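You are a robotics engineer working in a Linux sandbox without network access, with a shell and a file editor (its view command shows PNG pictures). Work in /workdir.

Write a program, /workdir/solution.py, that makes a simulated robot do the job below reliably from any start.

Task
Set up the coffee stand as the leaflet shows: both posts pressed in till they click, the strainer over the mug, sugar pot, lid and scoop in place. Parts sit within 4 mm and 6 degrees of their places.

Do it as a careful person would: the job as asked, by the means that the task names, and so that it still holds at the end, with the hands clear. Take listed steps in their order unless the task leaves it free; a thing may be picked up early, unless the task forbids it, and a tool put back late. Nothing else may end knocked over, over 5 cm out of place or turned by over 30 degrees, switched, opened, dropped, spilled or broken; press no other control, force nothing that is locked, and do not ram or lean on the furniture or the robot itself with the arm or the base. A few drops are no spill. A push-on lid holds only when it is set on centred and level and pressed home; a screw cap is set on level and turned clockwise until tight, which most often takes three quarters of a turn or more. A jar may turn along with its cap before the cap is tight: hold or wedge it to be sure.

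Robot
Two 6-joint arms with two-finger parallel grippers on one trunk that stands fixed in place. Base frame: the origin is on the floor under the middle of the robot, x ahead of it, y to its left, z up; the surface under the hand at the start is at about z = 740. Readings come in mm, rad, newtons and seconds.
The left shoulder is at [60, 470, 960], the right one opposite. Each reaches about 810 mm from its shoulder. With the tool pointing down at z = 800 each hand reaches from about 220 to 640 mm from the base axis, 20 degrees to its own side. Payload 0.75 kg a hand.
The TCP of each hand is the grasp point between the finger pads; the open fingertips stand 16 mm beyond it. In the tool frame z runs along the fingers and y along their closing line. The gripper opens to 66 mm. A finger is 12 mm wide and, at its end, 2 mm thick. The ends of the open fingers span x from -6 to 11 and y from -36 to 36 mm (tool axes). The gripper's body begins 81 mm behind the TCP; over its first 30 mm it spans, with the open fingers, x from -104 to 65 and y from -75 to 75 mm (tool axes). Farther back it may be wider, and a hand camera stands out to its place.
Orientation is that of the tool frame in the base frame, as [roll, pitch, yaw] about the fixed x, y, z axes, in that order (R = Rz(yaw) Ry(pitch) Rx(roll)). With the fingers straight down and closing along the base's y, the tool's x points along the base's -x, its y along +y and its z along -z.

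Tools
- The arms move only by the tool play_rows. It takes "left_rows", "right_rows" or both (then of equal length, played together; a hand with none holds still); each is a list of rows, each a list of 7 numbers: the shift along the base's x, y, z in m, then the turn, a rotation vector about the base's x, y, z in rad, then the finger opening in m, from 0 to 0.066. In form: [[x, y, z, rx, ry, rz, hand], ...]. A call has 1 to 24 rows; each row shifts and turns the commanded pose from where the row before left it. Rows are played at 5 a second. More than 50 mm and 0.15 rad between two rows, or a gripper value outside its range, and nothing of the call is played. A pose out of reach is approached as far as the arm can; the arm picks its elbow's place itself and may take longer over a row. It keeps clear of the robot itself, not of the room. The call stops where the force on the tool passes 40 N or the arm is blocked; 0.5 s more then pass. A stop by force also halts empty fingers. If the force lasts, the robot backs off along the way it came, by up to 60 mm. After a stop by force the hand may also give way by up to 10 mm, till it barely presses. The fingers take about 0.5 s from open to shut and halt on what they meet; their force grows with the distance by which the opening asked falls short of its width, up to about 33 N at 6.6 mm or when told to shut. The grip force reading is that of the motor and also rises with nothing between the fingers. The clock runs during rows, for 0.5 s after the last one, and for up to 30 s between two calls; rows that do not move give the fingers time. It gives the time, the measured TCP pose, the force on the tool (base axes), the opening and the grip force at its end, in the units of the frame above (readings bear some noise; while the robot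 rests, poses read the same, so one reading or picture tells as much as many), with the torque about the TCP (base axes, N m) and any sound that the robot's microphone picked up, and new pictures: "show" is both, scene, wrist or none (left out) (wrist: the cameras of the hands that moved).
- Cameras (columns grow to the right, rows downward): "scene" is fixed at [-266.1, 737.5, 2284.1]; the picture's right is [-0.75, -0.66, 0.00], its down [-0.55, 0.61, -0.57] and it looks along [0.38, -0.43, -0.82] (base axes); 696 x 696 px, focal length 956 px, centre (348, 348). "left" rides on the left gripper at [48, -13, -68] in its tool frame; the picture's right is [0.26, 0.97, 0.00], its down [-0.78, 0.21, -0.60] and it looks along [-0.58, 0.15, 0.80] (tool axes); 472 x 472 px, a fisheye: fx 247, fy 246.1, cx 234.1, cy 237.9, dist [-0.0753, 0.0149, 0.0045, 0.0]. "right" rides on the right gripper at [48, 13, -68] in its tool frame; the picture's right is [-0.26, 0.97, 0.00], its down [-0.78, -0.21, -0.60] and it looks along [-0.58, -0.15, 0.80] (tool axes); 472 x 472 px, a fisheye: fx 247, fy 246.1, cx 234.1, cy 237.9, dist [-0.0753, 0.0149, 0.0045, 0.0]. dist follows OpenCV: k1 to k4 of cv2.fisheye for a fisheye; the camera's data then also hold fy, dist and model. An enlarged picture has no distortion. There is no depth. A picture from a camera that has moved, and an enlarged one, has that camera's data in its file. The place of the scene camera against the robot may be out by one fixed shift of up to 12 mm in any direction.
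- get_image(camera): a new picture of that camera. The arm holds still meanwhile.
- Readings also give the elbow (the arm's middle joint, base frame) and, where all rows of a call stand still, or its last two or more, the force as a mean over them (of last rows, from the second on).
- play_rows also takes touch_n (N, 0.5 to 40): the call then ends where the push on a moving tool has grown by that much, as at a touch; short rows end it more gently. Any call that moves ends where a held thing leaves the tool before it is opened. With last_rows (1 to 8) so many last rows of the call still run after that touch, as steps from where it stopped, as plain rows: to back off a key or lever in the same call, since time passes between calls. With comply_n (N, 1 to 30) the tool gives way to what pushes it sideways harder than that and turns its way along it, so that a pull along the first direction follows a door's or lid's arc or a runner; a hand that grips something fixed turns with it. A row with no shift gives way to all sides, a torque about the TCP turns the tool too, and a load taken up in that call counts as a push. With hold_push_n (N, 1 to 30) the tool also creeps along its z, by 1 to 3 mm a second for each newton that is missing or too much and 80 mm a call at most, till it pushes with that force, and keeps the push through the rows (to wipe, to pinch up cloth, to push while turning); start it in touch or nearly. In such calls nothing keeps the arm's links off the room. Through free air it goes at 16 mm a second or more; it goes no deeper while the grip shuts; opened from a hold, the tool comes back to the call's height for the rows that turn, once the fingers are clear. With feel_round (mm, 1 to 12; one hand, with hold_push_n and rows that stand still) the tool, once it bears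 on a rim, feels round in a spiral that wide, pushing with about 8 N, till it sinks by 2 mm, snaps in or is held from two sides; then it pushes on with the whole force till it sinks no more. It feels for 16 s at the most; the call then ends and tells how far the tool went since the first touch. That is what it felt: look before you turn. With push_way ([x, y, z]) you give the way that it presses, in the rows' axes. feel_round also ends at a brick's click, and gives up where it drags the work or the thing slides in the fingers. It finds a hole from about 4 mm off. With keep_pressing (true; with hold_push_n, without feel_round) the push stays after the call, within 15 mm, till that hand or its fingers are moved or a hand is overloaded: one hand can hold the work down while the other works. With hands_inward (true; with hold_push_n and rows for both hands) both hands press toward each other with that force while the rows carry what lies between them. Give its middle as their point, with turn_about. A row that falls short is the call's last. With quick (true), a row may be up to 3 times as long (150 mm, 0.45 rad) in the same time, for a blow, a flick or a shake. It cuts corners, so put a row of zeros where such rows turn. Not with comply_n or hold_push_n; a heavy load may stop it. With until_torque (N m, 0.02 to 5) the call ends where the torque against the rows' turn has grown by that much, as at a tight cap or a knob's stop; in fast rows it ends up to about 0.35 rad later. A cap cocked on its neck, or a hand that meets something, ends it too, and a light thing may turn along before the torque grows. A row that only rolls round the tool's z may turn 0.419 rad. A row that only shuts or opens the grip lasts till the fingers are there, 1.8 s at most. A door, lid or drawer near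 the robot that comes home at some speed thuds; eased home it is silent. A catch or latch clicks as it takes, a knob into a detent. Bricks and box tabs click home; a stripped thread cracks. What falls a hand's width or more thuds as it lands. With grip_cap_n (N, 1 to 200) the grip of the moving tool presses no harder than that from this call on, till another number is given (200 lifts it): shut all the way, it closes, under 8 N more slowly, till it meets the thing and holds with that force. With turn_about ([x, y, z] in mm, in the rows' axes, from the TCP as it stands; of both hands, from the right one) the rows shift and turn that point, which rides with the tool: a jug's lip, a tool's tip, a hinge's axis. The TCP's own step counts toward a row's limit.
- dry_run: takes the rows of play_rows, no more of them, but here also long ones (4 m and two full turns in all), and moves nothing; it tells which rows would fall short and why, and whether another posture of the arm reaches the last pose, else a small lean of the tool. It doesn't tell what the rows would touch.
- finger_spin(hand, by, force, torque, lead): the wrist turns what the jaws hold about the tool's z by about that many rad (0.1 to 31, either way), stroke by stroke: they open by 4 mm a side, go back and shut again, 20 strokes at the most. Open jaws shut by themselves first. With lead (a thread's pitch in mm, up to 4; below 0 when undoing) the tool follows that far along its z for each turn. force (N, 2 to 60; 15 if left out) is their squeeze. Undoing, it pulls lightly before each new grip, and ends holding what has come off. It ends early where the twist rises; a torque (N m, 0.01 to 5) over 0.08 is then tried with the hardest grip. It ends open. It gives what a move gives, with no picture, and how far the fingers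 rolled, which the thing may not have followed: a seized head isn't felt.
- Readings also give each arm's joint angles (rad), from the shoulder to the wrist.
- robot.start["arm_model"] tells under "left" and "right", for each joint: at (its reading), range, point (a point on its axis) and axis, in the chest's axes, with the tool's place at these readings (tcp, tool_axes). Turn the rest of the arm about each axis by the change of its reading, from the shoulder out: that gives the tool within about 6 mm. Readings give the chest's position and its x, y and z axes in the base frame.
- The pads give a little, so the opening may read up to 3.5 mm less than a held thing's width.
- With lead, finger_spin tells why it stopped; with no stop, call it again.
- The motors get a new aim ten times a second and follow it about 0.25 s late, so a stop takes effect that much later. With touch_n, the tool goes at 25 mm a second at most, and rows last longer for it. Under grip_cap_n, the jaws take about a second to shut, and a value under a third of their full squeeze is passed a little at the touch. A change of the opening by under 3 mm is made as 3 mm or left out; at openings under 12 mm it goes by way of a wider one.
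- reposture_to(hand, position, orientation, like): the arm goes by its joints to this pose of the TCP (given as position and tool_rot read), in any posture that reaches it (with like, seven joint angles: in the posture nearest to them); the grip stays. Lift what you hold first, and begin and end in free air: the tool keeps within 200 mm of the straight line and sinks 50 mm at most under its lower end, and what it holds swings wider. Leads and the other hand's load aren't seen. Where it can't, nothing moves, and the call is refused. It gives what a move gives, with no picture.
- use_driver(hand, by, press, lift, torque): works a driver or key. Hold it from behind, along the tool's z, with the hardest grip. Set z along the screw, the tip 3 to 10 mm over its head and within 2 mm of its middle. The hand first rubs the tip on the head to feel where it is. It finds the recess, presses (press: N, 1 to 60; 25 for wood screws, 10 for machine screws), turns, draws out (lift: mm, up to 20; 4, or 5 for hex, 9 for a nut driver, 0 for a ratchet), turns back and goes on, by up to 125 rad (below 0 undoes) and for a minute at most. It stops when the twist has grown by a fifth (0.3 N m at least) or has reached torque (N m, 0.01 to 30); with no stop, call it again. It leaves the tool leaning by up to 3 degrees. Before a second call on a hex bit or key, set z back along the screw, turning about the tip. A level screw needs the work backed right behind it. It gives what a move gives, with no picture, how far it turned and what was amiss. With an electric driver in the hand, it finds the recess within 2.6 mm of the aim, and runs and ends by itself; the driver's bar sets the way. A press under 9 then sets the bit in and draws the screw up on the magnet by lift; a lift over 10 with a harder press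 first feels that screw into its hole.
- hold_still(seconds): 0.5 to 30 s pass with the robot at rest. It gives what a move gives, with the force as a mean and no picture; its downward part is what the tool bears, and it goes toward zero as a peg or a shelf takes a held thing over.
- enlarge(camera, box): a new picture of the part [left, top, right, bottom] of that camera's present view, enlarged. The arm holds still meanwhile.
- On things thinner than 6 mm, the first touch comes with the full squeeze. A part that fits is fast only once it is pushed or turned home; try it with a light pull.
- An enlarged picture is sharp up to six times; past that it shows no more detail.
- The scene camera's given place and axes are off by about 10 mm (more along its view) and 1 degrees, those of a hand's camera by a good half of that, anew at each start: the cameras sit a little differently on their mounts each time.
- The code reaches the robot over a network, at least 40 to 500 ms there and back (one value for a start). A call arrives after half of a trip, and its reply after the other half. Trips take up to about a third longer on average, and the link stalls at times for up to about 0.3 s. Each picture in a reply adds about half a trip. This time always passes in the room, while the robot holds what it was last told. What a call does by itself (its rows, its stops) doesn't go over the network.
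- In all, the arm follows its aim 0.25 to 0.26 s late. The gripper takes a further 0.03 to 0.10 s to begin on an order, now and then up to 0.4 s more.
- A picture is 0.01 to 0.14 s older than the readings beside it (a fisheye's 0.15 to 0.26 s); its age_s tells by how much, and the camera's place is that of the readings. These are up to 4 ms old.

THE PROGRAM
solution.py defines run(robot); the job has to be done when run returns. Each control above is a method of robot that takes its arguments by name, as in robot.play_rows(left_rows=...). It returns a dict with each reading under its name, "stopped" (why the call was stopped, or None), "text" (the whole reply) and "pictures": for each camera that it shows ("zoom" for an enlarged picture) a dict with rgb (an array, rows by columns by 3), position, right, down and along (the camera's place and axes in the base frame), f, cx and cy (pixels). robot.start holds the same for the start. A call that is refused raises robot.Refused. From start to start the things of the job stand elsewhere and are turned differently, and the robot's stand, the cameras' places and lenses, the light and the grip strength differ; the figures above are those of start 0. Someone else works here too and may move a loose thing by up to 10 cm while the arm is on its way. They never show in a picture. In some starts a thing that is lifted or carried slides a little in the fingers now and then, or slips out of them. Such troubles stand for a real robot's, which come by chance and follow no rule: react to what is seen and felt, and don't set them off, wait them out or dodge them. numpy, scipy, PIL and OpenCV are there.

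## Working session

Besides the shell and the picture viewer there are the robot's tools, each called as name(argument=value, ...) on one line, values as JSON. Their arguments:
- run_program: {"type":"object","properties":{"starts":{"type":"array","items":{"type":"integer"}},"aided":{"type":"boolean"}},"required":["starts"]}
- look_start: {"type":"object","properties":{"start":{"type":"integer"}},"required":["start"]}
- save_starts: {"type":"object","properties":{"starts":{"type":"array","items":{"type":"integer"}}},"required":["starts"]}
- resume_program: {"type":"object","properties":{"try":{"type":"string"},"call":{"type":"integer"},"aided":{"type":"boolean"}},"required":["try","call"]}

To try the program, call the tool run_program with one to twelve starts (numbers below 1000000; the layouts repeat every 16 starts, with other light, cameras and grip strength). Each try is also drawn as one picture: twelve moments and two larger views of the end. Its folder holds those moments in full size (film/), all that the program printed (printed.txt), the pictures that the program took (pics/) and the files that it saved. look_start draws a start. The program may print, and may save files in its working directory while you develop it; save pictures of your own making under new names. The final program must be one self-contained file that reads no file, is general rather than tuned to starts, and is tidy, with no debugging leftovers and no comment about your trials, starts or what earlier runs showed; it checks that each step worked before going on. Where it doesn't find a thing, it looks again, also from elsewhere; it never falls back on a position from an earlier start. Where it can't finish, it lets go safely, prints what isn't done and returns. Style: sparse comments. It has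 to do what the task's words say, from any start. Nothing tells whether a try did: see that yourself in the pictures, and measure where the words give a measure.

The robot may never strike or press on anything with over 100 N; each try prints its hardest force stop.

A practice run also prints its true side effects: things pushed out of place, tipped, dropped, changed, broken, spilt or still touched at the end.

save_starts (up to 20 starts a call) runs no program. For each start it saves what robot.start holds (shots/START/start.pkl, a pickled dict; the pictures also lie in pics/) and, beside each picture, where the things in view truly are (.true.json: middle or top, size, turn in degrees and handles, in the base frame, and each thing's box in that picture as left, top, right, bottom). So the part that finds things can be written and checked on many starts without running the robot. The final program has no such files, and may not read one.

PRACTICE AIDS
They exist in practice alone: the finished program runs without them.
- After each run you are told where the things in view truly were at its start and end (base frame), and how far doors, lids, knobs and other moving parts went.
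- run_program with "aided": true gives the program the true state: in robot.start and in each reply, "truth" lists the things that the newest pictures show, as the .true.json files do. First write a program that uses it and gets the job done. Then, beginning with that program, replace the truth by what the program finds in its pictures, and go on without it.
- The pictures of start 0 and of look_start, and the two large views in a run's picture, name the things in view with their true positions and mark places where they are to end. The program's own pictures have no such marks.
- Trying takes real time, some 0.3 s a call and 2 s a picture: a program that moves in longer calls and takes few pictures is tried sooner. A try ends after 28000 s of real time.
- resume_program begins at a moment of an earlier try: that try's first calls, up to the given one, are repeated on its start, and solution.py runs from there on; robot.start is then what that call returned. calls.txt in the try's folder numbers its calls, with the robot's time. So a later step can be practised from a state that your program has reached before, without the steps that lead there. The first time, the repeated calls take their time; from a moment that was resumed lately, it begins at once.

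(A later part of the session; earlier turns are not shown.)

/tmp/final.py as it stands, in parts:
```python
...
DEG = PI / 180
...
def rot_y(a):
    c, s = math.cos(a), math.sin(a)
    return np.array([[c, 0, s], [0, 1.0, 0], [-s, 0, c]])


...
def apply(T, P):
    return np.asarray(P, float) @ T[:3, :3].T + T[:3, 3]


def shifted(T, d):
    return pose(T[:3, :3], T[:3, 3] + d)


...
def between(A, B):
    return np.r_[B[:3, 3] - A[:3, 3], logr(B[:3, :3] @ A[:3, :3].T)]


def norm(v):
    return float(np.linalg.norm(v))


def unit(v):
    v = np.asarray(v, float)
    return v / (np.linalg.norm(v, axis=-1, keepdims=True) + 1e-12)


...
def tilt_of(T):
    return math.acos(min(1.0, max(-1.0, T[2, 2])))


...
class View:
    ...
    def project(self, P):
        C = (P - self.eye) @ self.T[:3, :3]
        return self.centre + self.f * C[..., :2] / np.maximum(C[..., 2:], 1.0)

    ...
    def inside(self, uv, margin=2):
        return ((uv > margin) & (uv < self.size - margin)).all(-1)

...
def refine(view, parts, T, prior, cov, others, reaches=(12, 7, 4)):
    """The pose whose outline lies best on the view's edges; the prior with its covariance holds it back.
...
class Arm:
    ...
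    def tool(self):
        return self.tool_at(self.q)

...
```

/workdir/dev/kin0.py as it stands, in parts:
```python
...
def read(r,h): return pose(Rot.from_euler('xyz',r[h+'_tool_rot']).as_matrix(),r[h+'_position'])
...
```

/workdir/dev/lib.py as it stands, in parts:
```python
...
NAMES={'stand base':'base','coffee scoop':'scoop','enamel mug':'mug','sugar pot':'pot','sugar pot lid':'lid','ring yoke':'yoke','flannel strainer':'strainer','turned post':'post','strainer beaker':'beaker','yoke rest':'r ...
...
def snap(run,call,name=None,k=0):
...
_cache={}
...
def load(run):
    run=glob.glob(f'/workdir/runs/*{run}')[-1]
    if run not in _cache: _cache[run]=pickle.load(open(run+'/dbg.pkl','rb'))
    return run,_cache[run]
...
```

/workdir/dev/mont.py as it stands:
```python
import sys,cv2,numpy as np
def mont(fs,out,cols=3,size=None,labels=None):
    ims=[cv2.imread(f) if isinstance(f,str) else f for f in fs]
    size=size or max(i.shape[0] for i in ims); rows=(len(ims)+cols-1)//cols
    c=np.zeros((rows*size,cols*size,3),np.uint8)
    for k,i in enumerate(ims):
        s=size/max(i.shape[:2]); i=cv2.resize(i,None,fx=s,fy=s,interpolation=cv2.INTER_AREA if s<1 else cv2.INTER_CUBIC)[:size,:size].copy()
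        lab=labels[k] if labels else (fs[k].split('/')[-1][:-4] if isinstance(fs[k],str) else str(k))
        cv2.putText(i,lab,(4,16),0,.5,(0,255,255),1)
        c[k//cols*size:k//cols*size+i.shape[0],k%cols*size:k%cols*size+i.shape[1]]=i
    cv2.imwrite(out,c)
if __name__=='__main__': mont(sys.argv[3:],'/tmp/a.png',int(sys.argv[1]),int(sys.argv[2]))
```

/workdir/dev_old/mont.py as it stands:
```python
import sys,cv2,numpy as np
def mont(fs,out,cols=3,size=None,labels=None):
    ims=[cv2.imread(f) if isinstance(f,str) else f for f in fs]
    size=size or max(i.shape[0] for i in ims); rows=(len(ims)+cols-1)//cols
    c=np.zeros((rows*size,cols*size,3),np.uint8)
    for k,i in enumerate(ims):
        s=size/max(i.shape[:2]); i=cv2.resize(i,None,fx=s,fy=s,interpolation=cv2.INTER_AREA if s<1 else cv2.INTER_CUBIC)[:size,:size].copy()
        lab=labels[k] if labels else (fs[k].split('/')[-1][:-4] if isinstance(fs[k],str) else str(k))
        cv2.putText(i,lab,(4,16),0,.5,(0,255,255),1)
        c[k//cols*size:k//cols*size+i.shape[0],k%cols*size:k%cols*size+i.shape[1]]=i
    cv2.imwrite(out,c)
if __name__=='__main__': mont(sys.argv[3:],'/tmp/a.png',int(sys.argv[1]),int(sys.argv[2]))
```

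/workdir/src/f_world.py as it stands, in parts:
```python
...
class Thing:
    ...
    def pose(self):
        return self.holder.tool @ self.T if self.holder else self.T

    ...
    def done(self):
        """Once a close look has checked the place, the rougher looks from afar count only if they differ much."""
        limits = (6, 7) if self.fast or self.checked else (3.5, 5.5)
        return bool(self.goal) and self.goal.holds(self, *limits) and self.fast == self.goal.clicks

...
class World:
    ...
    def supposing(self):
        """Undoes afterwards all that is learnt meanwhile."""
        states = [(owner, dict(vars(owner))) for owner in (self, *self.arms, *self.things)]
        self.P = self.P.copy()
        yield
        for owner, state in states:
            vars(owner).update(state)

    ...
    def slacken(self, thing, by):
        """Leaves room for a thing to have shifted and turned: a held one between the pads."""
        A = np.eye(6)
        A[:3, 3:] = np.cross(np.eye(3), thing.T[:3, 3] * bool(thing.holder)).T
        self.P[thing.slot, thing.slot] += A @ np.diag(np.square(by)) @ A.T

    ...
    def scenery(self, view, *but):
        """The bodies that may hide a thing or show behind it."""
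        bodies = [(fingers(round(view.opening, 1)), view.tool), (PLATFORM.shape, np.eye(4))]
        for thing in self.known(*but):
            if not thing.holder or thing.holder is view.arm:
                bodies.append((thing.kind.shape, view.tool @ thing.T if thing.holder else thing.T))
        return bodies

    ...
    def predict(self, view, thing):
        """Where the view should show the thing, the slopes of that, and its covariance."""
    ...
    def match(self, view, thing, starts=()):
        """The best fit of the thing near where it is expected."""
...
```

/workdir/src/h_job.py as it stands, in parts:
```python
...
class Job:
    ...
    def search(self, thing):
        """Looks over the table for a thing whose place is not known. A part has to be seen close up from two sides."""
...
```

View /tmp/a.png

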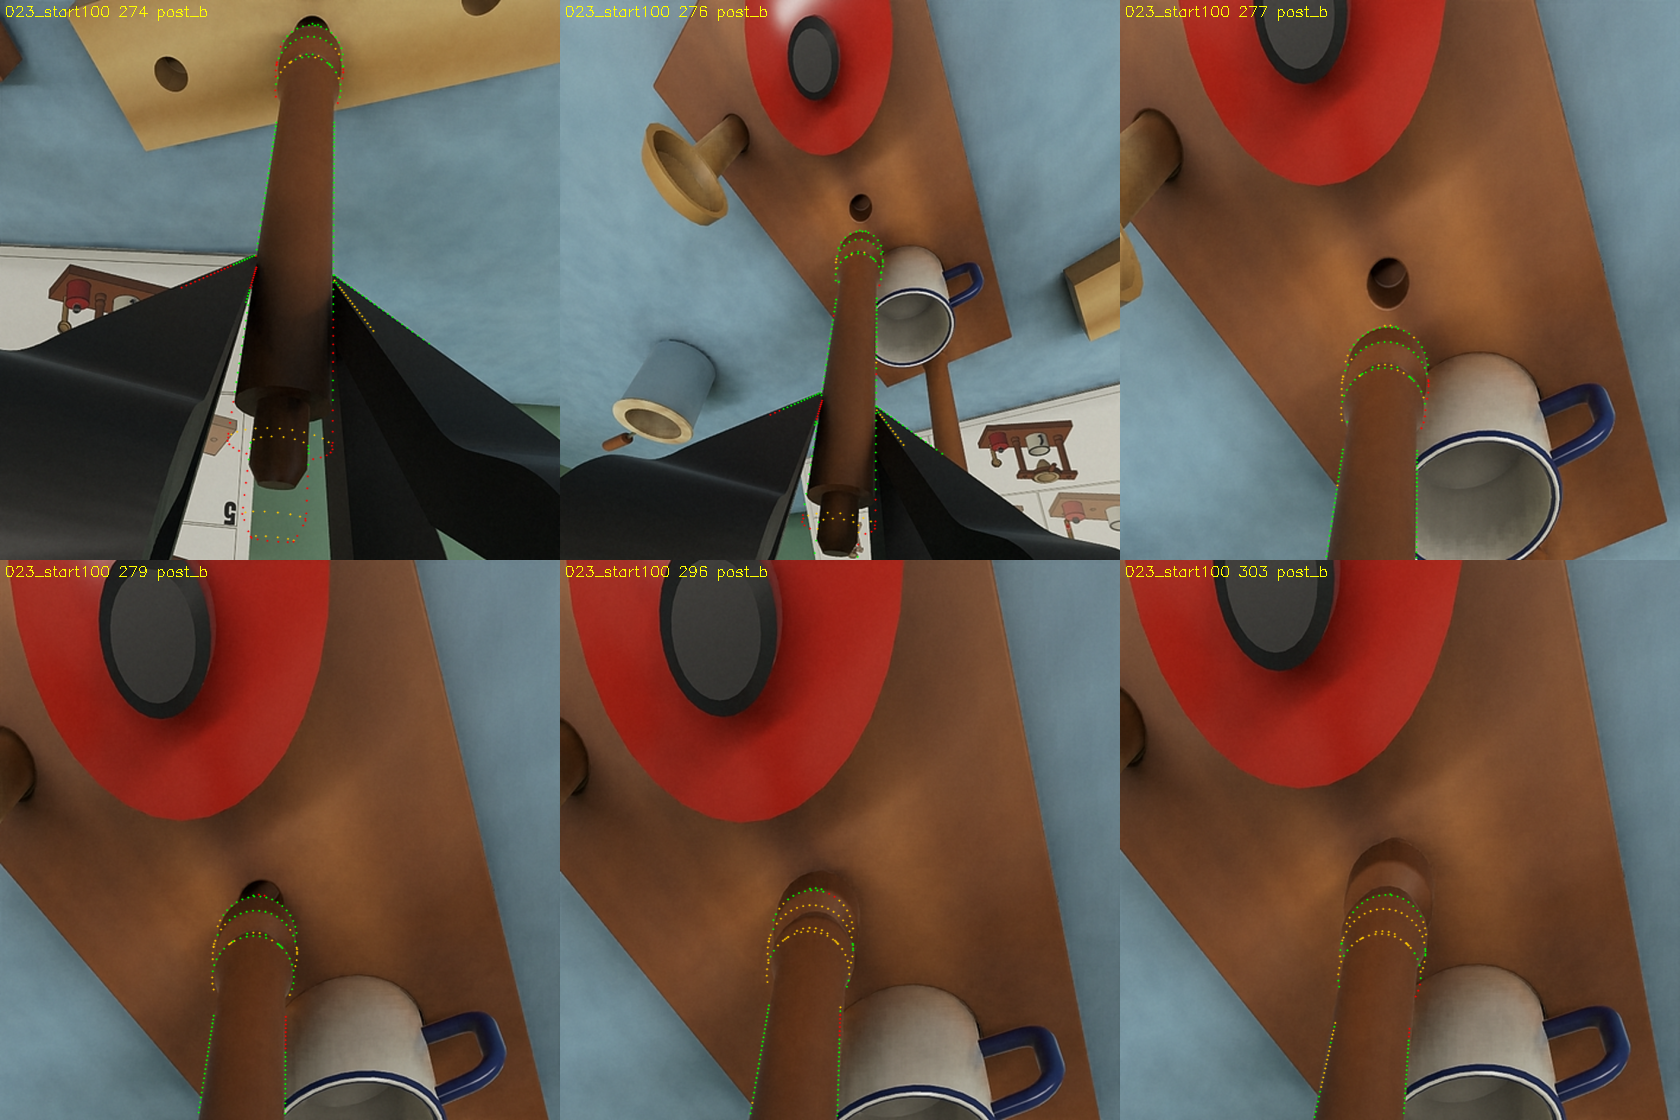

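```bash
cd /workdir && export OMP_NUM_THREADS=1 OPENBLAS_NUM_THREADS=1; cat > /tmp/slip.py <<'E'
exec(open('/workdir/dev/lib.py').read())
def regain(w,view,thing):
    base=w.match(view,thing)
    with w.supposing():
        w.slacken(thing,(5,1,6,0.05,0.18,0.06))
        T,_,S=w.predict(view,thing); others=w.scenery(view,thing); y=view.tool[:3,1]; up=unit(Z-y*y[2])
        starts=[shifted(view.tool@pose(rot_y(sw))@thing.T,d*up) for d in (-14,-9,-4.5,0,5) for sw in (0,-0.08,0.08,-0.17,0.17)]
        fits=[refine(view,thing.kind.shape,s,T,S,others,(9,)) for s in starts]
        fits.sort(key=lambda f:-f.quality*min(1,f.cover/base.cover if base.cover else 1))
        fits=[refine(view,thing.kind.shape,f.T,T,S,others,(7,4)) for f in fits[:4]]
    return base,max(fits,key=lambda f:f.quality*min(1,f.cover/max(base.cover,1)))
def err(S,call,t,T):
    tr=None
    for n,k,rep,p in S['replies'][:call][::-1]:
        if rep.get('truth'): tr=rep['truth']; break
    c=[x for x in tr or [] if NAMES.get(x['name'])==t.name.split('_')[0]]
    if not c: return ''
    m=apply(T,{'mug':(0,-10,28),'strainer':(0,-24,-24)}.get(t.name,t.kind.mid)); x=min(c,key=lambda x:norm(m-x['centre']))
    return f"{(m-x['centre']).round(1)}t{x['tilt']}/{tilt_of(T)/DEG:.0f}"
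if __name__=='__main__':
  for r in sys.argv[1:]:
    r=r.split('/')[-1]; run,S=load(r); done=set(); n=0; t0=time.time()
    for s in S['snaps']:
        call,name=s[:2]
        if not s[7]['things'][name][2] or (call,name) in done: continue
        done.add((call,name))
        if r=='023_start100' and call>310 and name=='post_b': continue
        w,v,t=snap(r,call,name)
        b=w.match(v,t)
        if b.quality>0.88 or b.cover<12: continue
        n+=1; b,f=regain(w,v,t); d=between(b.T,f.T)
        whole=v.inside(v.project(apply(v.tool@t.T,t.kind.hull))).mean()
        if f.quality>b.quality+0.06 and (norm(d[:3])>2 or norm(d[3:])>0.04):
            print(r,call,name,f'in{whole:.1f} q{b.quality:.2f}>{f.quality:.2f} c{b.cover:.0f}>{f.cover:.0f}',err(S,call,t,b.T),'>',err(S,call,t,f.T),flush=True)
    print(r,n,f'{time.time()-t0:.0f}s',flush=True); del _cache[run]
E
timeout 500 python3 /tmp/slip.py 023_start100
```

```text
023_start100 98 pot in1.0 q0.72>0.87 c109>113 [-1.7  7.8  2.4]t2/0 > [-1.6  7.6  2. ]t2/3
023_start100 240 post_a in0.6 q0.87>0.98 c50>54 [-2.3  6.3 -7.1]t1/1 > [-0.8  5.4  0.4]t1/2
023_start100 274 post_b in1.0 q0.71>0.90 c173>155 [-4.9  6.3  8.4]t1/1 > [-2.3  6.1  0.3]t1/1
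023_start100 279 post_b in0.6 q0.77>0.84 c51>48 [-3.5  6.   9.1]t0/0 > [-2.1  5.1  3. ]t0/1
023_start100 282 post_b in0.6 q0.73>0.86 c54>50 [-4.1  6.   9.2]t0/0 > [-2.3  4.8  3.1]t0/0
023_start100 290 post_b in0.6 q0.56>0.79 c55>55 [-2.6  5.4  6.4]t2/0 > [-1.8  4.9  2.2]t2/1
023_start100 296 post_b in0.6 q0.65>0.72 c49>46 [-1.   4.6  4.2]t4/1 > [-1.2  4.6  2.8]t4/4
023_start100 299 post_b in0.6 q0.64>0.80 c44>45 [-1.3  5.4  4. ]t5/1 > [-1.3  5.4  2.2]t5/4
023_start100 303 post_b in0.6 q0.41>0.81 c56>51 [0.4 3.8 4.8]t8/0 > [-1.4  4.9  2.4]t8/6
023_start100 680 strainer in1.0 q0.40>0.52 c122>124 [-4.7  9.2 -0.8]t4/0 > [-5.8 14.3 -0.2]t4/2
023_start100 693 strainer in1.0 q0.50>0.57 c129>133 [-4.9 14.3 -1.2]t5/2 > [-4.1 13.3 -1.4]t5/5
023_start100 42 41s
```

```bash
cd /workdir && export OMP_NUM_THREADS=1 OPENBLAS_NUM_THREADS=1; (timeout 560 python3 /tmp/slip.py $(ls -d runs/023* runs/018* | grep -v start100) > /tmp/r1.txt & timeout 560 python3 /tmp/slip.py runs/022* runs/019* > /tmp/r2.txt; wait); cat /tmp/r1.txt /tmp/r2.txt | grep ">" | sed 's/_start/:/; s/  */ /g; s/\[ /[/g; s/ \]/]/g' | sort -k3,3 ; cat /tmp/r1.txt /tmp/r2.txt | grep -v ">" | tr '\n' ';'
```

```text
018:54 132 lid in1.0 q0.18>0.87 c83>95 [0.9 -1.4 5.7]t0/0 > [0.3 -1.3 0.7]t0/0
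019:71 119 lid in1.0 q0.71>0.82 c61>60 [0.7 3.1 0.3]t0/0 > [1.2 3.6 0.5]t0/4
022:126 46 mug in1.0 q0.75>0.88 c139>144 [0.1 1.1 0.5]t0/0 > [1. 0. -1.1]t0/3
022:80 43 mug in1.0 q0.28>0.83 c393>361 [-1.6 -0.1 2.5]t2/1 > [-1.3 0. -0.7]t2/2
023:96 50 mug in1.0 q0.20>0.87 c575>558 [-0.4 3.1 4.4]t3/0 > [-0.1 3.5 -0.1]t3/3
018:53 259 post_a in0.6 q0.65>0.88 c26>26 [7.5 4.4 -7.1]t2/1 > [9.2 3.5 -2.5]t2/4
018:54 277 post_a in0.6 q0.83>0.91 c41>41 [1.1 -1.5 0.5]t0/0 > [1.4 -1.7 1.1]t0/1
018:58 253 post_a in0.6 q0.79>0.94 c30>30 [4.6 -3. 1.2]t0/0 > [5.8 -3.2 -1.3]t0/2
019:65 208 post_a in0.7 q0.79>0.89 c37>30 [-2.2 -2. 0.4]t1/1 > [-3.3 -3.9 6.6]t1/2
019:65 219 post_a in0.6 q0.66>0.89 c18>18 [-3.6 -0.7 0.5]t0/0 > [-3.4 -0.1 -0.9]t0/1
019:66 244 post_a in0.6 q0.83>0.94 c31>31 [2.6 -5.9 0.3]t0/0 > [3.2 -6.1 -0.7]t0/0
019:70 319 post_a in0.6 q0.83>0.93 c30>33 [1.1 -1.6 -7.]t2/1 > [2.2 -2.6 1.4]t2/2
019:71 238 post_a in0.6 q0.70>0.77 c26>29 [0.9 2.9 -0.8]t0/1 > [0.1 3.5 -0.]t0/2
022:126 243 post_a in0.6 q0.75>0.90 c28>32 [-1.4 2.2 -0.4]t0/0 > [-2.5 2.8 -7.9]t0/2
023:103 233 post_a in0.6 q0.75>0.88 c30>29 [1.4 2.2 0.7]t0/1 > [0.9 2.5 -6.2]t0/2
023:124 290 post_a in0.6 q0.77>0.94 c32>31 [-2.6 3.3 -12.1]t2/2 > [-1.3 1.6 -8.2]t2/1
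018:53 228 post_b in0.6 q0.85>0.92 c39>42 [8.4 4.5 -6.]t1/1 > [10.6 2.8 -0.5]t1/0
018:57 243 post_b in0.6 q0.77>0.90 c25>23 [6.1 2.5 0.6]t0/1 > [6.5 2. 0.1]t0/1
018:58 282 post_b in0.6 q0.59>0.91 c14>13 [3.3 -1.9 1.2]t0/0 > [3.9 -2.4 -0.1]t0/1
019:65 190 post_b in0.6 q0.74>0.91 c23>23 [-4.8 1.4 0.9]t1/0 > [-5.9 2.1 -5.2]t1/3
019:66 214 post_b in0.6 q0.65>0.87 c28>27 [0.5 -3.8 0.9]t1/0 > [1.1 -4.3 1.7]t1/1
019:67 317 post_b in0.6 q0.51>0.94 c16>17 [0. 1.4 -7.2]t2/1 > [1.6 -0.3 -0.7]t2/3
019:68 250 post_b in0.6 q0.63>0.93 c34>29 [-2.4 6. 0.5]t1/0 > [-1.4 5.6 -0.5]t1/2
019:70 339 post_b in0.6 q0.87>0.94 c54>56 [1.3 -1.3 3.9]t1/0 > [1.3 -1.3 0.4]t1/1
019:70 349 post_b in0.6 q0.57>0.92 c23>25 [0.8 -0.6 -8.9]t3/2 > [2.1 -1.9 -0.1]t3/5
022:80 207 post_b in0.6 q0.64>0.86 c34>34 [-1.5 1.6 0.6]t0/1 > [-1.1 1.2 0.9]t0/1
022:89 233 post_b in0.6 q0.64>0.77 c35>36 [6.2 3.1 1.3]t0/0 > [6.4 2.9 -2.]t0/2
022:91 225 post_b in0.6 q0.82>0.92 c47>49 [0.1 1.1 -4.5]t1/1 > [0.8 0.8 -1.7]t1/2
022:93 378 post_b in0.6 q0.64>0.85 c20>19 [2.3 -1.5 0.5]t0/0 > [1.5 -1.2 -7.]t0/2
023:124 252 post_b in0.6 q0.13>0.42 c33>34 [-0.1 0.4 -5.]t3/1 > [2. -3.7 -12.7]t3/9
018:54 173 scoop in1.0 q0.78>0.88 c32>31 [-2.1 -3.5 0.4]t4/0 > [-2.4 -3.9 -1.9]t4/4
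018:61 181 scoop in1.0 q0.40>0.96 c68>70 [-1.4 -4.8 -3.]t3/0 > [1.4 -2.8 -3.4]t3/3
018:61 191 scoop in1.0 q0.53>0.98 c105>99 [2. -1.2 -1.1]t2/1 > [2.5 -2.3 -0.9]t2/2
019:70 185 scoop in0.6 q0.44>0.84 c66>73 [-5.2 -7.2 1.]t18/0 > [-1.8 -5.5 1.7]t18/14
019:70 186 scoop in1.0 q0.82>0.91 c53>52 [-0.9 -5.3 -0.1]t18/6 > [-0.5 -4.8 1.1]t18/16
019:70 188 scoop in1.0 q0.77>0.93 c42>45 [-0.6 -4.3 -1.]t13/1 > [-1.8 -5.3 0.8]t13/13
019:70 191 scoop in1.0 q0.82>0.90 c55>56 [-0.8 -4.7 -0.1]t13/1 > [-2. -5.8 1.2]t13/11
019:70 196 scoop in1.0 q0.78>0.92 c43>43 [-1.4 -4.7 -0.7]t15/1 > [-1.3 -4.8 0.5]t15/13
019:70 199 scoop in1.0 q0.75>0.93 c38>40 [-0.4 -4.4 0.5]t14/2 > [-0.5 -4.7 1.2]t14/12
019:70 203 scoop in1.0 q0.74>0.95 c42>41 [-0.7 -3.9 -0.4]t13/1 > [-1. -4.4 0.7]t13/12
019:70 206 scoop in1.0 q0.78>0.89 c55>62 [-0.6 -4.5 -0.2]t13/2 > [-1.9 -5.9 0.8]t13/12
019:70 211 scoop in1.0 q0.78>0.98 c41>43 [-1.1 -4.6 0.5]t13/2 > [-1.7 -5.3 1.4]t13/12
019:70 214 scoop in1.0 q0.78>0.93 c39>39 [-0.5 -4.4 0.7]t13/2 > [-0.4 -4.4 1.1]t13/11
019:70 218 scoop in1.0 q0.76>0.96 c41>44 [-0.8 -4. 0.4]t12/1 > [-1.2 -4.6 1.1]t12/10
019:70 221 scoop in1.0 q0.75>0.94 c39>39 [-0.4 -3.9 -0.]t12/1 > [-0.9 -4.4 0.7]t12/11
019:70 226 scoop in1.0 q0.81>0.94 c48>49 [0. -2.8 -2.2]t7/0 > [2.1 -0.5 4.3]t7/5
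019:70 278 scoop in1.0 q0.71>0.81 c206>208 [-0.8 2.7 -0.9]t0/1 > [-0.1 1.8 -0.6]t0/5
019:70 280 scoop in1.0 q0.83>0.89 c110>112 [-1.2 3.2 0.3]t1/0 > [0.2 0.9 0.]t1/4
019:70 283 scoop in1.0 q0.76>0.90 c130>130 [-1.6 3.7 -0.3]t2/0 > [-0.7 2.2 -0.3]t2/4
019:70 290 scoop in1.0 q0.84>0.92 c113>116 [0.8 0.9 -0.4]t6/0 > [2.3 -2.4 -0.3]t6/6
022:80 140 scoop in1.0 q0.77>0.99 c129>133 [-6. 0.3 1.9]t94/91 > [-5.7 1.1 1.]t94/94
018:48 285 strainer in1.0 q0.33>0.82 c73>74 [-2.7 1. -1.8]t5/0 > [-0.6 2. 1.2]t5/5
018:54 420 strainer in0.7 q0.67>0.79 c71>73 [-0.8 1.9 -0.4]t0/0 > [-2.1 -0.7 -0.1]t0/3
018:54 425 strainer in1.0 q0.56>0.64 c120>122 [0.7 0.6 0.8]t0/0 > [0. -1.7 0.7]t0/4
018:55 264 strainer in1.0 q0.44>0.54 c128>123 [2.9 4.4 0.1]t2/1 > [2.6 4.9 0.4]t2/2
018:55 299 strainer in1.0 q0.09>0.80 c123>111 [4.9 16.8 -5.7]t15/0 > [-0.4 3.4 0.3]t15/12
018:61 425 strainer in1.0 q0.53>0.60 c206>207 [2.1 -3.8 -0.5]t0/3 > [2.3 -2.1 -0.6]t0/0
018:61 433 strainer in1.0 q0.54>0.66 c152>162 [5.2 -3.7 1.8]t3/0 > [4.1 -4.4 1.5]t3/3
018:61 486 strainer in1.0 q0.54>0.80 c60>95 [0.7 -1.8 -1.7]t4/1 > [2.9 -1.8 1.3]t4/4
019:67 418 strainer in1.0 q0.62>0.87 c80>81 [1.5 -1.2 -1.8]t2/0 > [2.8 -0.2 -0.1]t2/3
019:68 345 strainer in1.0 q0.47>0.62 c198>165 [-1.2 7.8 -4.2]t1/5 > [-3.1 4.6 0.4]t1/1
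019:68 347 strainer in1.0 q0.47>0.63 c192>159 [-1.8 6.6 -3.6]t5/1 > [-3.7 3.7 1.7]t5/5
019:68 349 strainer in1.0 q0.49>0.74 c128>113 [-1.8 5.9 -4.4]t4/1 > [-4.3 2.7 1.6]t4/7
019:68 357 strainer in1.0 q0.19>0.70 c86>109 [-5.1 6.5 -2.7]t6/1 > [-4.8 6. 1.3]t6/6
019:70 427 strainer in0.9 q0.69>0.83 c55>60 [1. -0.4 -1.1]t0/0 > [-2.8 -3.3 -0.4]t0/6
019:70 440 strainer in1.0 q0.50>0.79 c87>90 [2.2 -2.6 -0.2]t4/1 > [-1.8 -3.5 1.8]t4/7
019:71 293 strainer in1.0 q0.54>0.65 c158>157 [0.5 2.6 0.1]t1/0 > [0.4 3.8 0.9]t1/4
019:71 295 strainer in1.0 q0.73>0.83 c83>83 [1.6 3. 0.4]t1/1 > [1.1 4.1 1.2]t1/5
019:71 298 strainer in1.0 q0.74>0.81 c81>82 [1.7 3.3 0.5]t1/1 > [1.4 4.3 1.3]t1/4
019:71 303 strainer in1.0 q0.52>0.65 c94>97 [0.7 2.8 -0.3]t2/1 > [0.6 4.2 1.2]t2/2
019:71 338 strainer in1.0 q0.65>0.88 c121>120 [1.2 4.3 1.5]t3/1 > [0.7 2.7 1.]t3/3
022:126 301 strainer in1.0 q0.42>0.57 c191>189 [-1.3 2.4 -0.9]t0/3 > [-3.2 3.3 2.1]t0/4
022:126 306 strainer in1.0 q0.48>0.68 c91>86 [-4.5 -2.7 3.5]t1/0 > [-4.5 -2.3 2.5]t1/3
022:142 339 strainer in1.0 q0.67>0.79 c77>79 [0.1 2.7 0.4]t1/0 > [-0.8 5.4 0.]t1/3
022:142 345 strainer in1.0 q0.62>0.82 c107>104 [-0.4 2.4 1.3]t1/0 > [-2. 1.1 1.1]t1/3
022:80 293 strainer in1.0 q0.56>0.93 c40>45 [3.4 3.3 -2.6]t5/1 > [1.5 3.2 0.9]t5/5
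022:80 294 strainer in1.0 q0.55>0.66 c83>122 [2.6 2.1 -3.8]t5/1 > [-2.6 0.2 2.2]t5/6
022:80 297 strainer in1.0 q0.58>0.72 c81>111 [1.4 1.3 -3.4]t4/0 > [-3.5 -0.4 2.3]t4/5
022:80 299 strainer in1.0 q0.51>0.92 c67>69 [2. 0.9 -2.8]t4/0 > [0.9 1.1 0.2]t4/4
022:80 302 strainer in1.0 q0.52>0.92 c64>69 [1.5 1.3 -2.]t4/0 > [0.5 1.8 0.9]t4/4
022:80 306 strainer in1.0 q0.46>0.87 c58>55 [1.4 0.8 -1.5]t4/0 > [0.7 1. 1.3]t4/4
022:86 348 strainer in0.5 q0.74>0.81 c42>58 [-1.5 -0.6 -0.8]t1/0 > [-5.6 -3.4 -0.4]t1/7
022:86 349 strainer in1.0 q0.63>0.72 c94>101 [-1.2 -0.8 0.8]t1/0 > [-2.5 -3.4 0.6]t1/6
022:88 351 strainer in1.0 q0.69>0.94 c64>69 [7.4 0.1 -2.]t3/0 > [8.2 -1.1 0.3]t3/3
022:88 389 strainer in0.4 q0.59>0.93 c74>72 [8.9 2.3 3.3]t4/0 > [8.8 1.4 3.6]t4/3
023:103 285 strainer in1.0 q0.61>0.69 c154>153 [1.6 3.8 -0.2]t2/0 > [1.3 4.8 0.2]t2/3
023:103 315 strainer in1.0 q0.82>0.91 c66>71 [-0.9 1.3 1.9]t4/0 > [-1.2 0.9 1.9]t4/2
023:103 320 strainer in1.0 q0.82>0.93 c94>92 [-0.9 1.8 1.7]t4/0 > [-0.4 1.7 1.6]t4/2
023:103 323 strainer in1.0 q0.83>0.91 c82>81 [-0.9 1.5 1.7]t3/0 > [1.1 1.3 1.7]t3/3
023:103 327 strainer in1.0 q0.37>0.80 c122>123 [0.8 3.7 -1.5]t6/0 > [-0.1 3.6 0.4]t6/4
023:111 400 strainer in1.0 q0.40>0.91 c67>68 [2.2 4. -0.5]t3/0 > [2.3 2.3 1.6]t3/3
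023:111 404 strainer in1.0 q0.72>0.87 c70>70 [-0.1 6.6 2.2]t4/1 > [1.2 5.1 3.]t4/3
023:142 311 strainer in1.0 q0.62>0.77 c74>71 [0.8 2.4 -0.4]t0/0 > [-0.1 2.1 -2.4]t0/3
023:142 312 strainer in1.0 q0.43>0.52 c192>192 [-1. 1.1 -1.1]t0/3 > [-1.9 0.7 -0.2]t0/2
018:54 326 yoke in1.0 q0.17>0.97 c151>137 [-1.5 -1.5 3.7]t2/1 > [-1.2 -1.6 -1.7]t2/2
018:54 378 yoke in1.0 q0.70>0.98 c128>124 [-0.9 -2.1 -0.2]t3/1 > [-0.7 -2.4 -0.4]t3/3
018:55 410 yoke in1.0 q0.47>0.75 c154>223 [3.5 2.6 -7.]t6/1 > [3.9 2.6 -1.6]t6/7
018:55 476 yoke in1.0 q0.72>0.80 c165>157 [3. 1.7 -0.5]t0/0 > [3.1 1.9 -0.8]t0/4
018:55 484 yoke in1.0 q0.62>0.72 c126>138 [3. 1.7 -0.4]t0/1 > [3. 2.4 -2.8]t0/2
018:55 490 yoke in0.7 q0.55>0.62 c112>126 [3.5 1.7 -0.3]t0/0 > [3.3 2. -2.7]t0/2
018:55 509 yoke in1.0 q0.60>0.70 c127>137 [3.5 2.5 0.3]t0/1 > [3.6 3.4 -2.8]t0/3
018:55 521 yoke in1.0 q0.50>0.56 c232>253 [2.8 2. -1.5]t0/0 > [2.4 1.8 -3.8]t0/2
018:55 524 yoke in1.0 q0.67>0.75 c137>142 [3.7 1.8 -0.5]t1/1 > [3.4 1.7 -3.2]t1/3
018:55 546 yoke in1.0 q0.66>0.72 c127>128 [3.5 2. -0.8]t0/0 > [3.4 3.1 -4.]t0/4
018:55 587 yoke in1.0 q0.42>0.50 c246>242 [3.5 3.1 -0.7]t1/1 > [4.5 4.5 -3.3]t1/2
018:55 597 yoke in1.0 q0.32>0.43 c387>415 [4.9 4.7 -3.5]t3/0 > [4.4 3.1 2.1]t3/2
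018:55 608 yoke in1.0 q0.53>0.60 c196>188 [3.4 2.6 -0.4]t1/0 > [4.4 3.9 -3.7]t1/3
018:55 615 yoke in1.0 q0.51>0.61 c196>193 [4.1 2.5 -0.]t1/0 > [5.2 3.9 -3.2]t1/3
018:55 653 yoke in1.0 q0.43>0.49 c237>242 [5.1 2.3 -1.]t0/0 > [5.1 3.8 -4.1]t0/3
018:55 663 yoke in1.0 q0.32>0.54 c382>426 [4.7 3.3 -4.2]t2/0 > [3.5 3. -0.1]t2/2
018:55 691 yoke in1.0 q0.41>0.77 c174>273 [5.7 3.4 -6.7]t7/1 > [4.8 3.5 -0.1]t7/7
018:55 737 yoke in1.0 q0.57>0.87 c83>85 [1.4 3.7 -6.1]t6/0 > [1.6 3.5 0.]t6/7
022:88 316 yoke in1.0 q0.52>0.94 c218>211 [6.6 1.7 -1.6]t3/0 > [6.7 2. 0.3]t3/3
018_start48 27 26s;018_start53 44 41s;018_start54 29 33s;018_start55 119 189s;018_start57 13 20s;018_start58 14 19s;018_start59 16 25s;018_start61 44 42s;023_start103 25 34s;023_start107 18 27s;023_start111 22 30s;023_start124 15 25s;023_start142 22 28s;022_start126 27 26s;022_start142 17 24s;022_start80 39 38s;022_start82 18 26s;022_start85 37 39s;022_start86 30 30s;022_start88 27 36s;022_start89 14 22s;022_start91 19 26s;022_start93 40 48s;019_start65 26 34s;019_start66 25 25s;019_start67 39 43s;019_start68 21 38s;019_start70 55 55s;019_start71 27 33s;
```

```bash
cd /workdir && cat > /tmp/st.py <<'E'
import glob,re,sys,numpy as np
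rows=[]
for r in sorted(glob.glob('/workdir/runs/01[5-9]*')+glob.glob('/workdir/runs/02*')):
    try: L=open(r+'/log.txt').read().split('\n')
    except: continue
    st=[];name=''
    for l in L:
        m=re.search(r'PLAN (\w+)',l)
        if m: name=m[1]
        m=re.search(r' stair (\S+)',l)
        if m: st.append(float(m[1]))
        m=re.search(r' entry (\S+)',l)
        if m and len(st)>1: rows.append((r[14:],l.split()[0],name,st,float(m[1]),re.findall(r'\[(.*?)\]',l)[-1].split()[-1]))
        if m: st=[]
print(len(rows)); s=np.array([x[3][1] for x in rows]); print(np.histogram(s,np.arange(-3,11)))
for x in rows:
    if x[3][1]>5: print(*x)
E
python3 /tmp/st.py
```

```text
780
(array([  0,   2,  20,  48,  98, 240, 218, 101,  34,  10,   2,   2,   1]), array([-3, -2, -1,  0,  1,  2,  3,  4,  5,  6,  7,  8,  9, 10]))
015_start6 1077.4 post_b [1.1, 6.5, 0.9] 0.4 10.9
015_start6 2021.1 post_b [5.5, 5.2, 1.0] 1.1 4.2
015_start6 2322.2 post_b [6.6, 6.2, -1.3] -1.5 3.6
015_start6 2535.0 post_b [6.1, 5.9, 0.0] -1.6 4.2
015_start6 2642.8 post_b [2.9, 5.2, 3.7] 0.3 4.3
015_start6 2898.5 post_b [6.5, 5.2, 1.0] 0.3 3.6
015_start7 337.2 lid [-2.5, 18.6, -3.8] -4.1 4.6
015_start7 833.2 post_b [-0.7, 8.1, -0.7] -0.7 6.1
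015_start7 1146.9 strainer [3.1, 6.2, 1.7] -4.1 1.5
018_start54 468.8 scoop [5.4, 5.1, 0.7] -7.2 0.9
018_start54 595.2 post_a [6.3, 5.9, -1.1] -6.1 0.5
018_start55 777.2 yoke [5.7, 5.1] -2.8 0.
018_start55 854.3 yoke [6.2, 6.2, 0.2] -0.9 1.1
018_start55 1143.8 yoke [5.6, 5.7] -0.4 2.3
018_start55 1168.0 yoke [2.0, 5.3, 3.3] -1.6 5.5
018_start61 536.0 post_b [0.1, 5.9, -0.8] -4.9 1.
018_start61 682.3 yoke [-1.2, 10.4, -4.3] -6.0 -1.5
019_start65 145.6 pot [5.3, 5.2, -1.2] -4.6 0.9
019_start67 110.6 mug [5.1, 5.7] -5.2 1.7
019_start67 719.8 strainer [5.5, 6.1, 0.7] -6.7 1.2
019_start68 422.5 post_b [6.1, 6.1, -0.1] -5.1 0.3
019_start70 211.8 pot [4.4, 5.4, 1.9] -1.6 1.5
019_start70 446.7 scoop [8.3, 5.7, -0.6] -6.4 1.5
019_start70 688.4 yoke [6.0, 5.7] -3.4 0.7
019_start70 744.6 strainer [4.7, 5.4, 1.2] -7.6 0.7
019_start76 321.0 scoop [4.3, 5.7, 0.7] -4.9 2.9
019_start77 112.5 mug [6.9, 5.1, 2.0] 2.0 9.1
019_start77 1494.5 post_a [13.0, 12.8, 6.3] -0.5 16.1
019_start77 1689.6 yoke [4.5, 9.1, -2.1] -3.6 -0.2
019_start78 582.0 scoop [0.3, 5.2, 0.6] -5.0 2.8
021_start109 296.8 scoop [8.4, 6.8, -0.5] -5.1 1.2
022_start126 625.4 strainer [5.2, 6.1, -0.0] -5.1 0.1
022_start80 498.2 yoke [4.2, 5.5] -5.2 -1.
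022_start82 477.1 post_b [5.3, 5.2, 0.0] -5.8 0.
022_start82 538.1 yoke [7.6, 5.3, 0.3] -4.4 -0.9
022_start85 419.4 post_b [0.6, 7.5, 1.3] -3.8 0.9
022_start86 101.3 mug [5.4, 5.4, -0.6] -5.0 0.7
022_start88 879.2 strainer [7.7, 5.2, 0.5] -4.9 -1.
022_start91 728.4 strainer [5.2, 5.4] -4.8 0.6
023_start100 518.0 post_b [8.8, 8.7, 8.3] 6.8 15.6
023_start100 530.8 post_b [6.2, 6.1, 4.5] 3.7 12.3
023_start100 587.6 post_b [2.3, 6.9, 2.1] 1.0 5.1
023_start100 870.8 post_b [9.1, 7.5, 7.0] -9.8 3.3
023_start111 359.7 lid [5.0, 5.3, -0.3] -5.8 0.5
023_start142 154.6 pot [6.0, 5.6, -1.1] -4.8 0.3
023_start99 597.1 yoke [7.3, 5.3, -1.6] -5.2 -0.6
```

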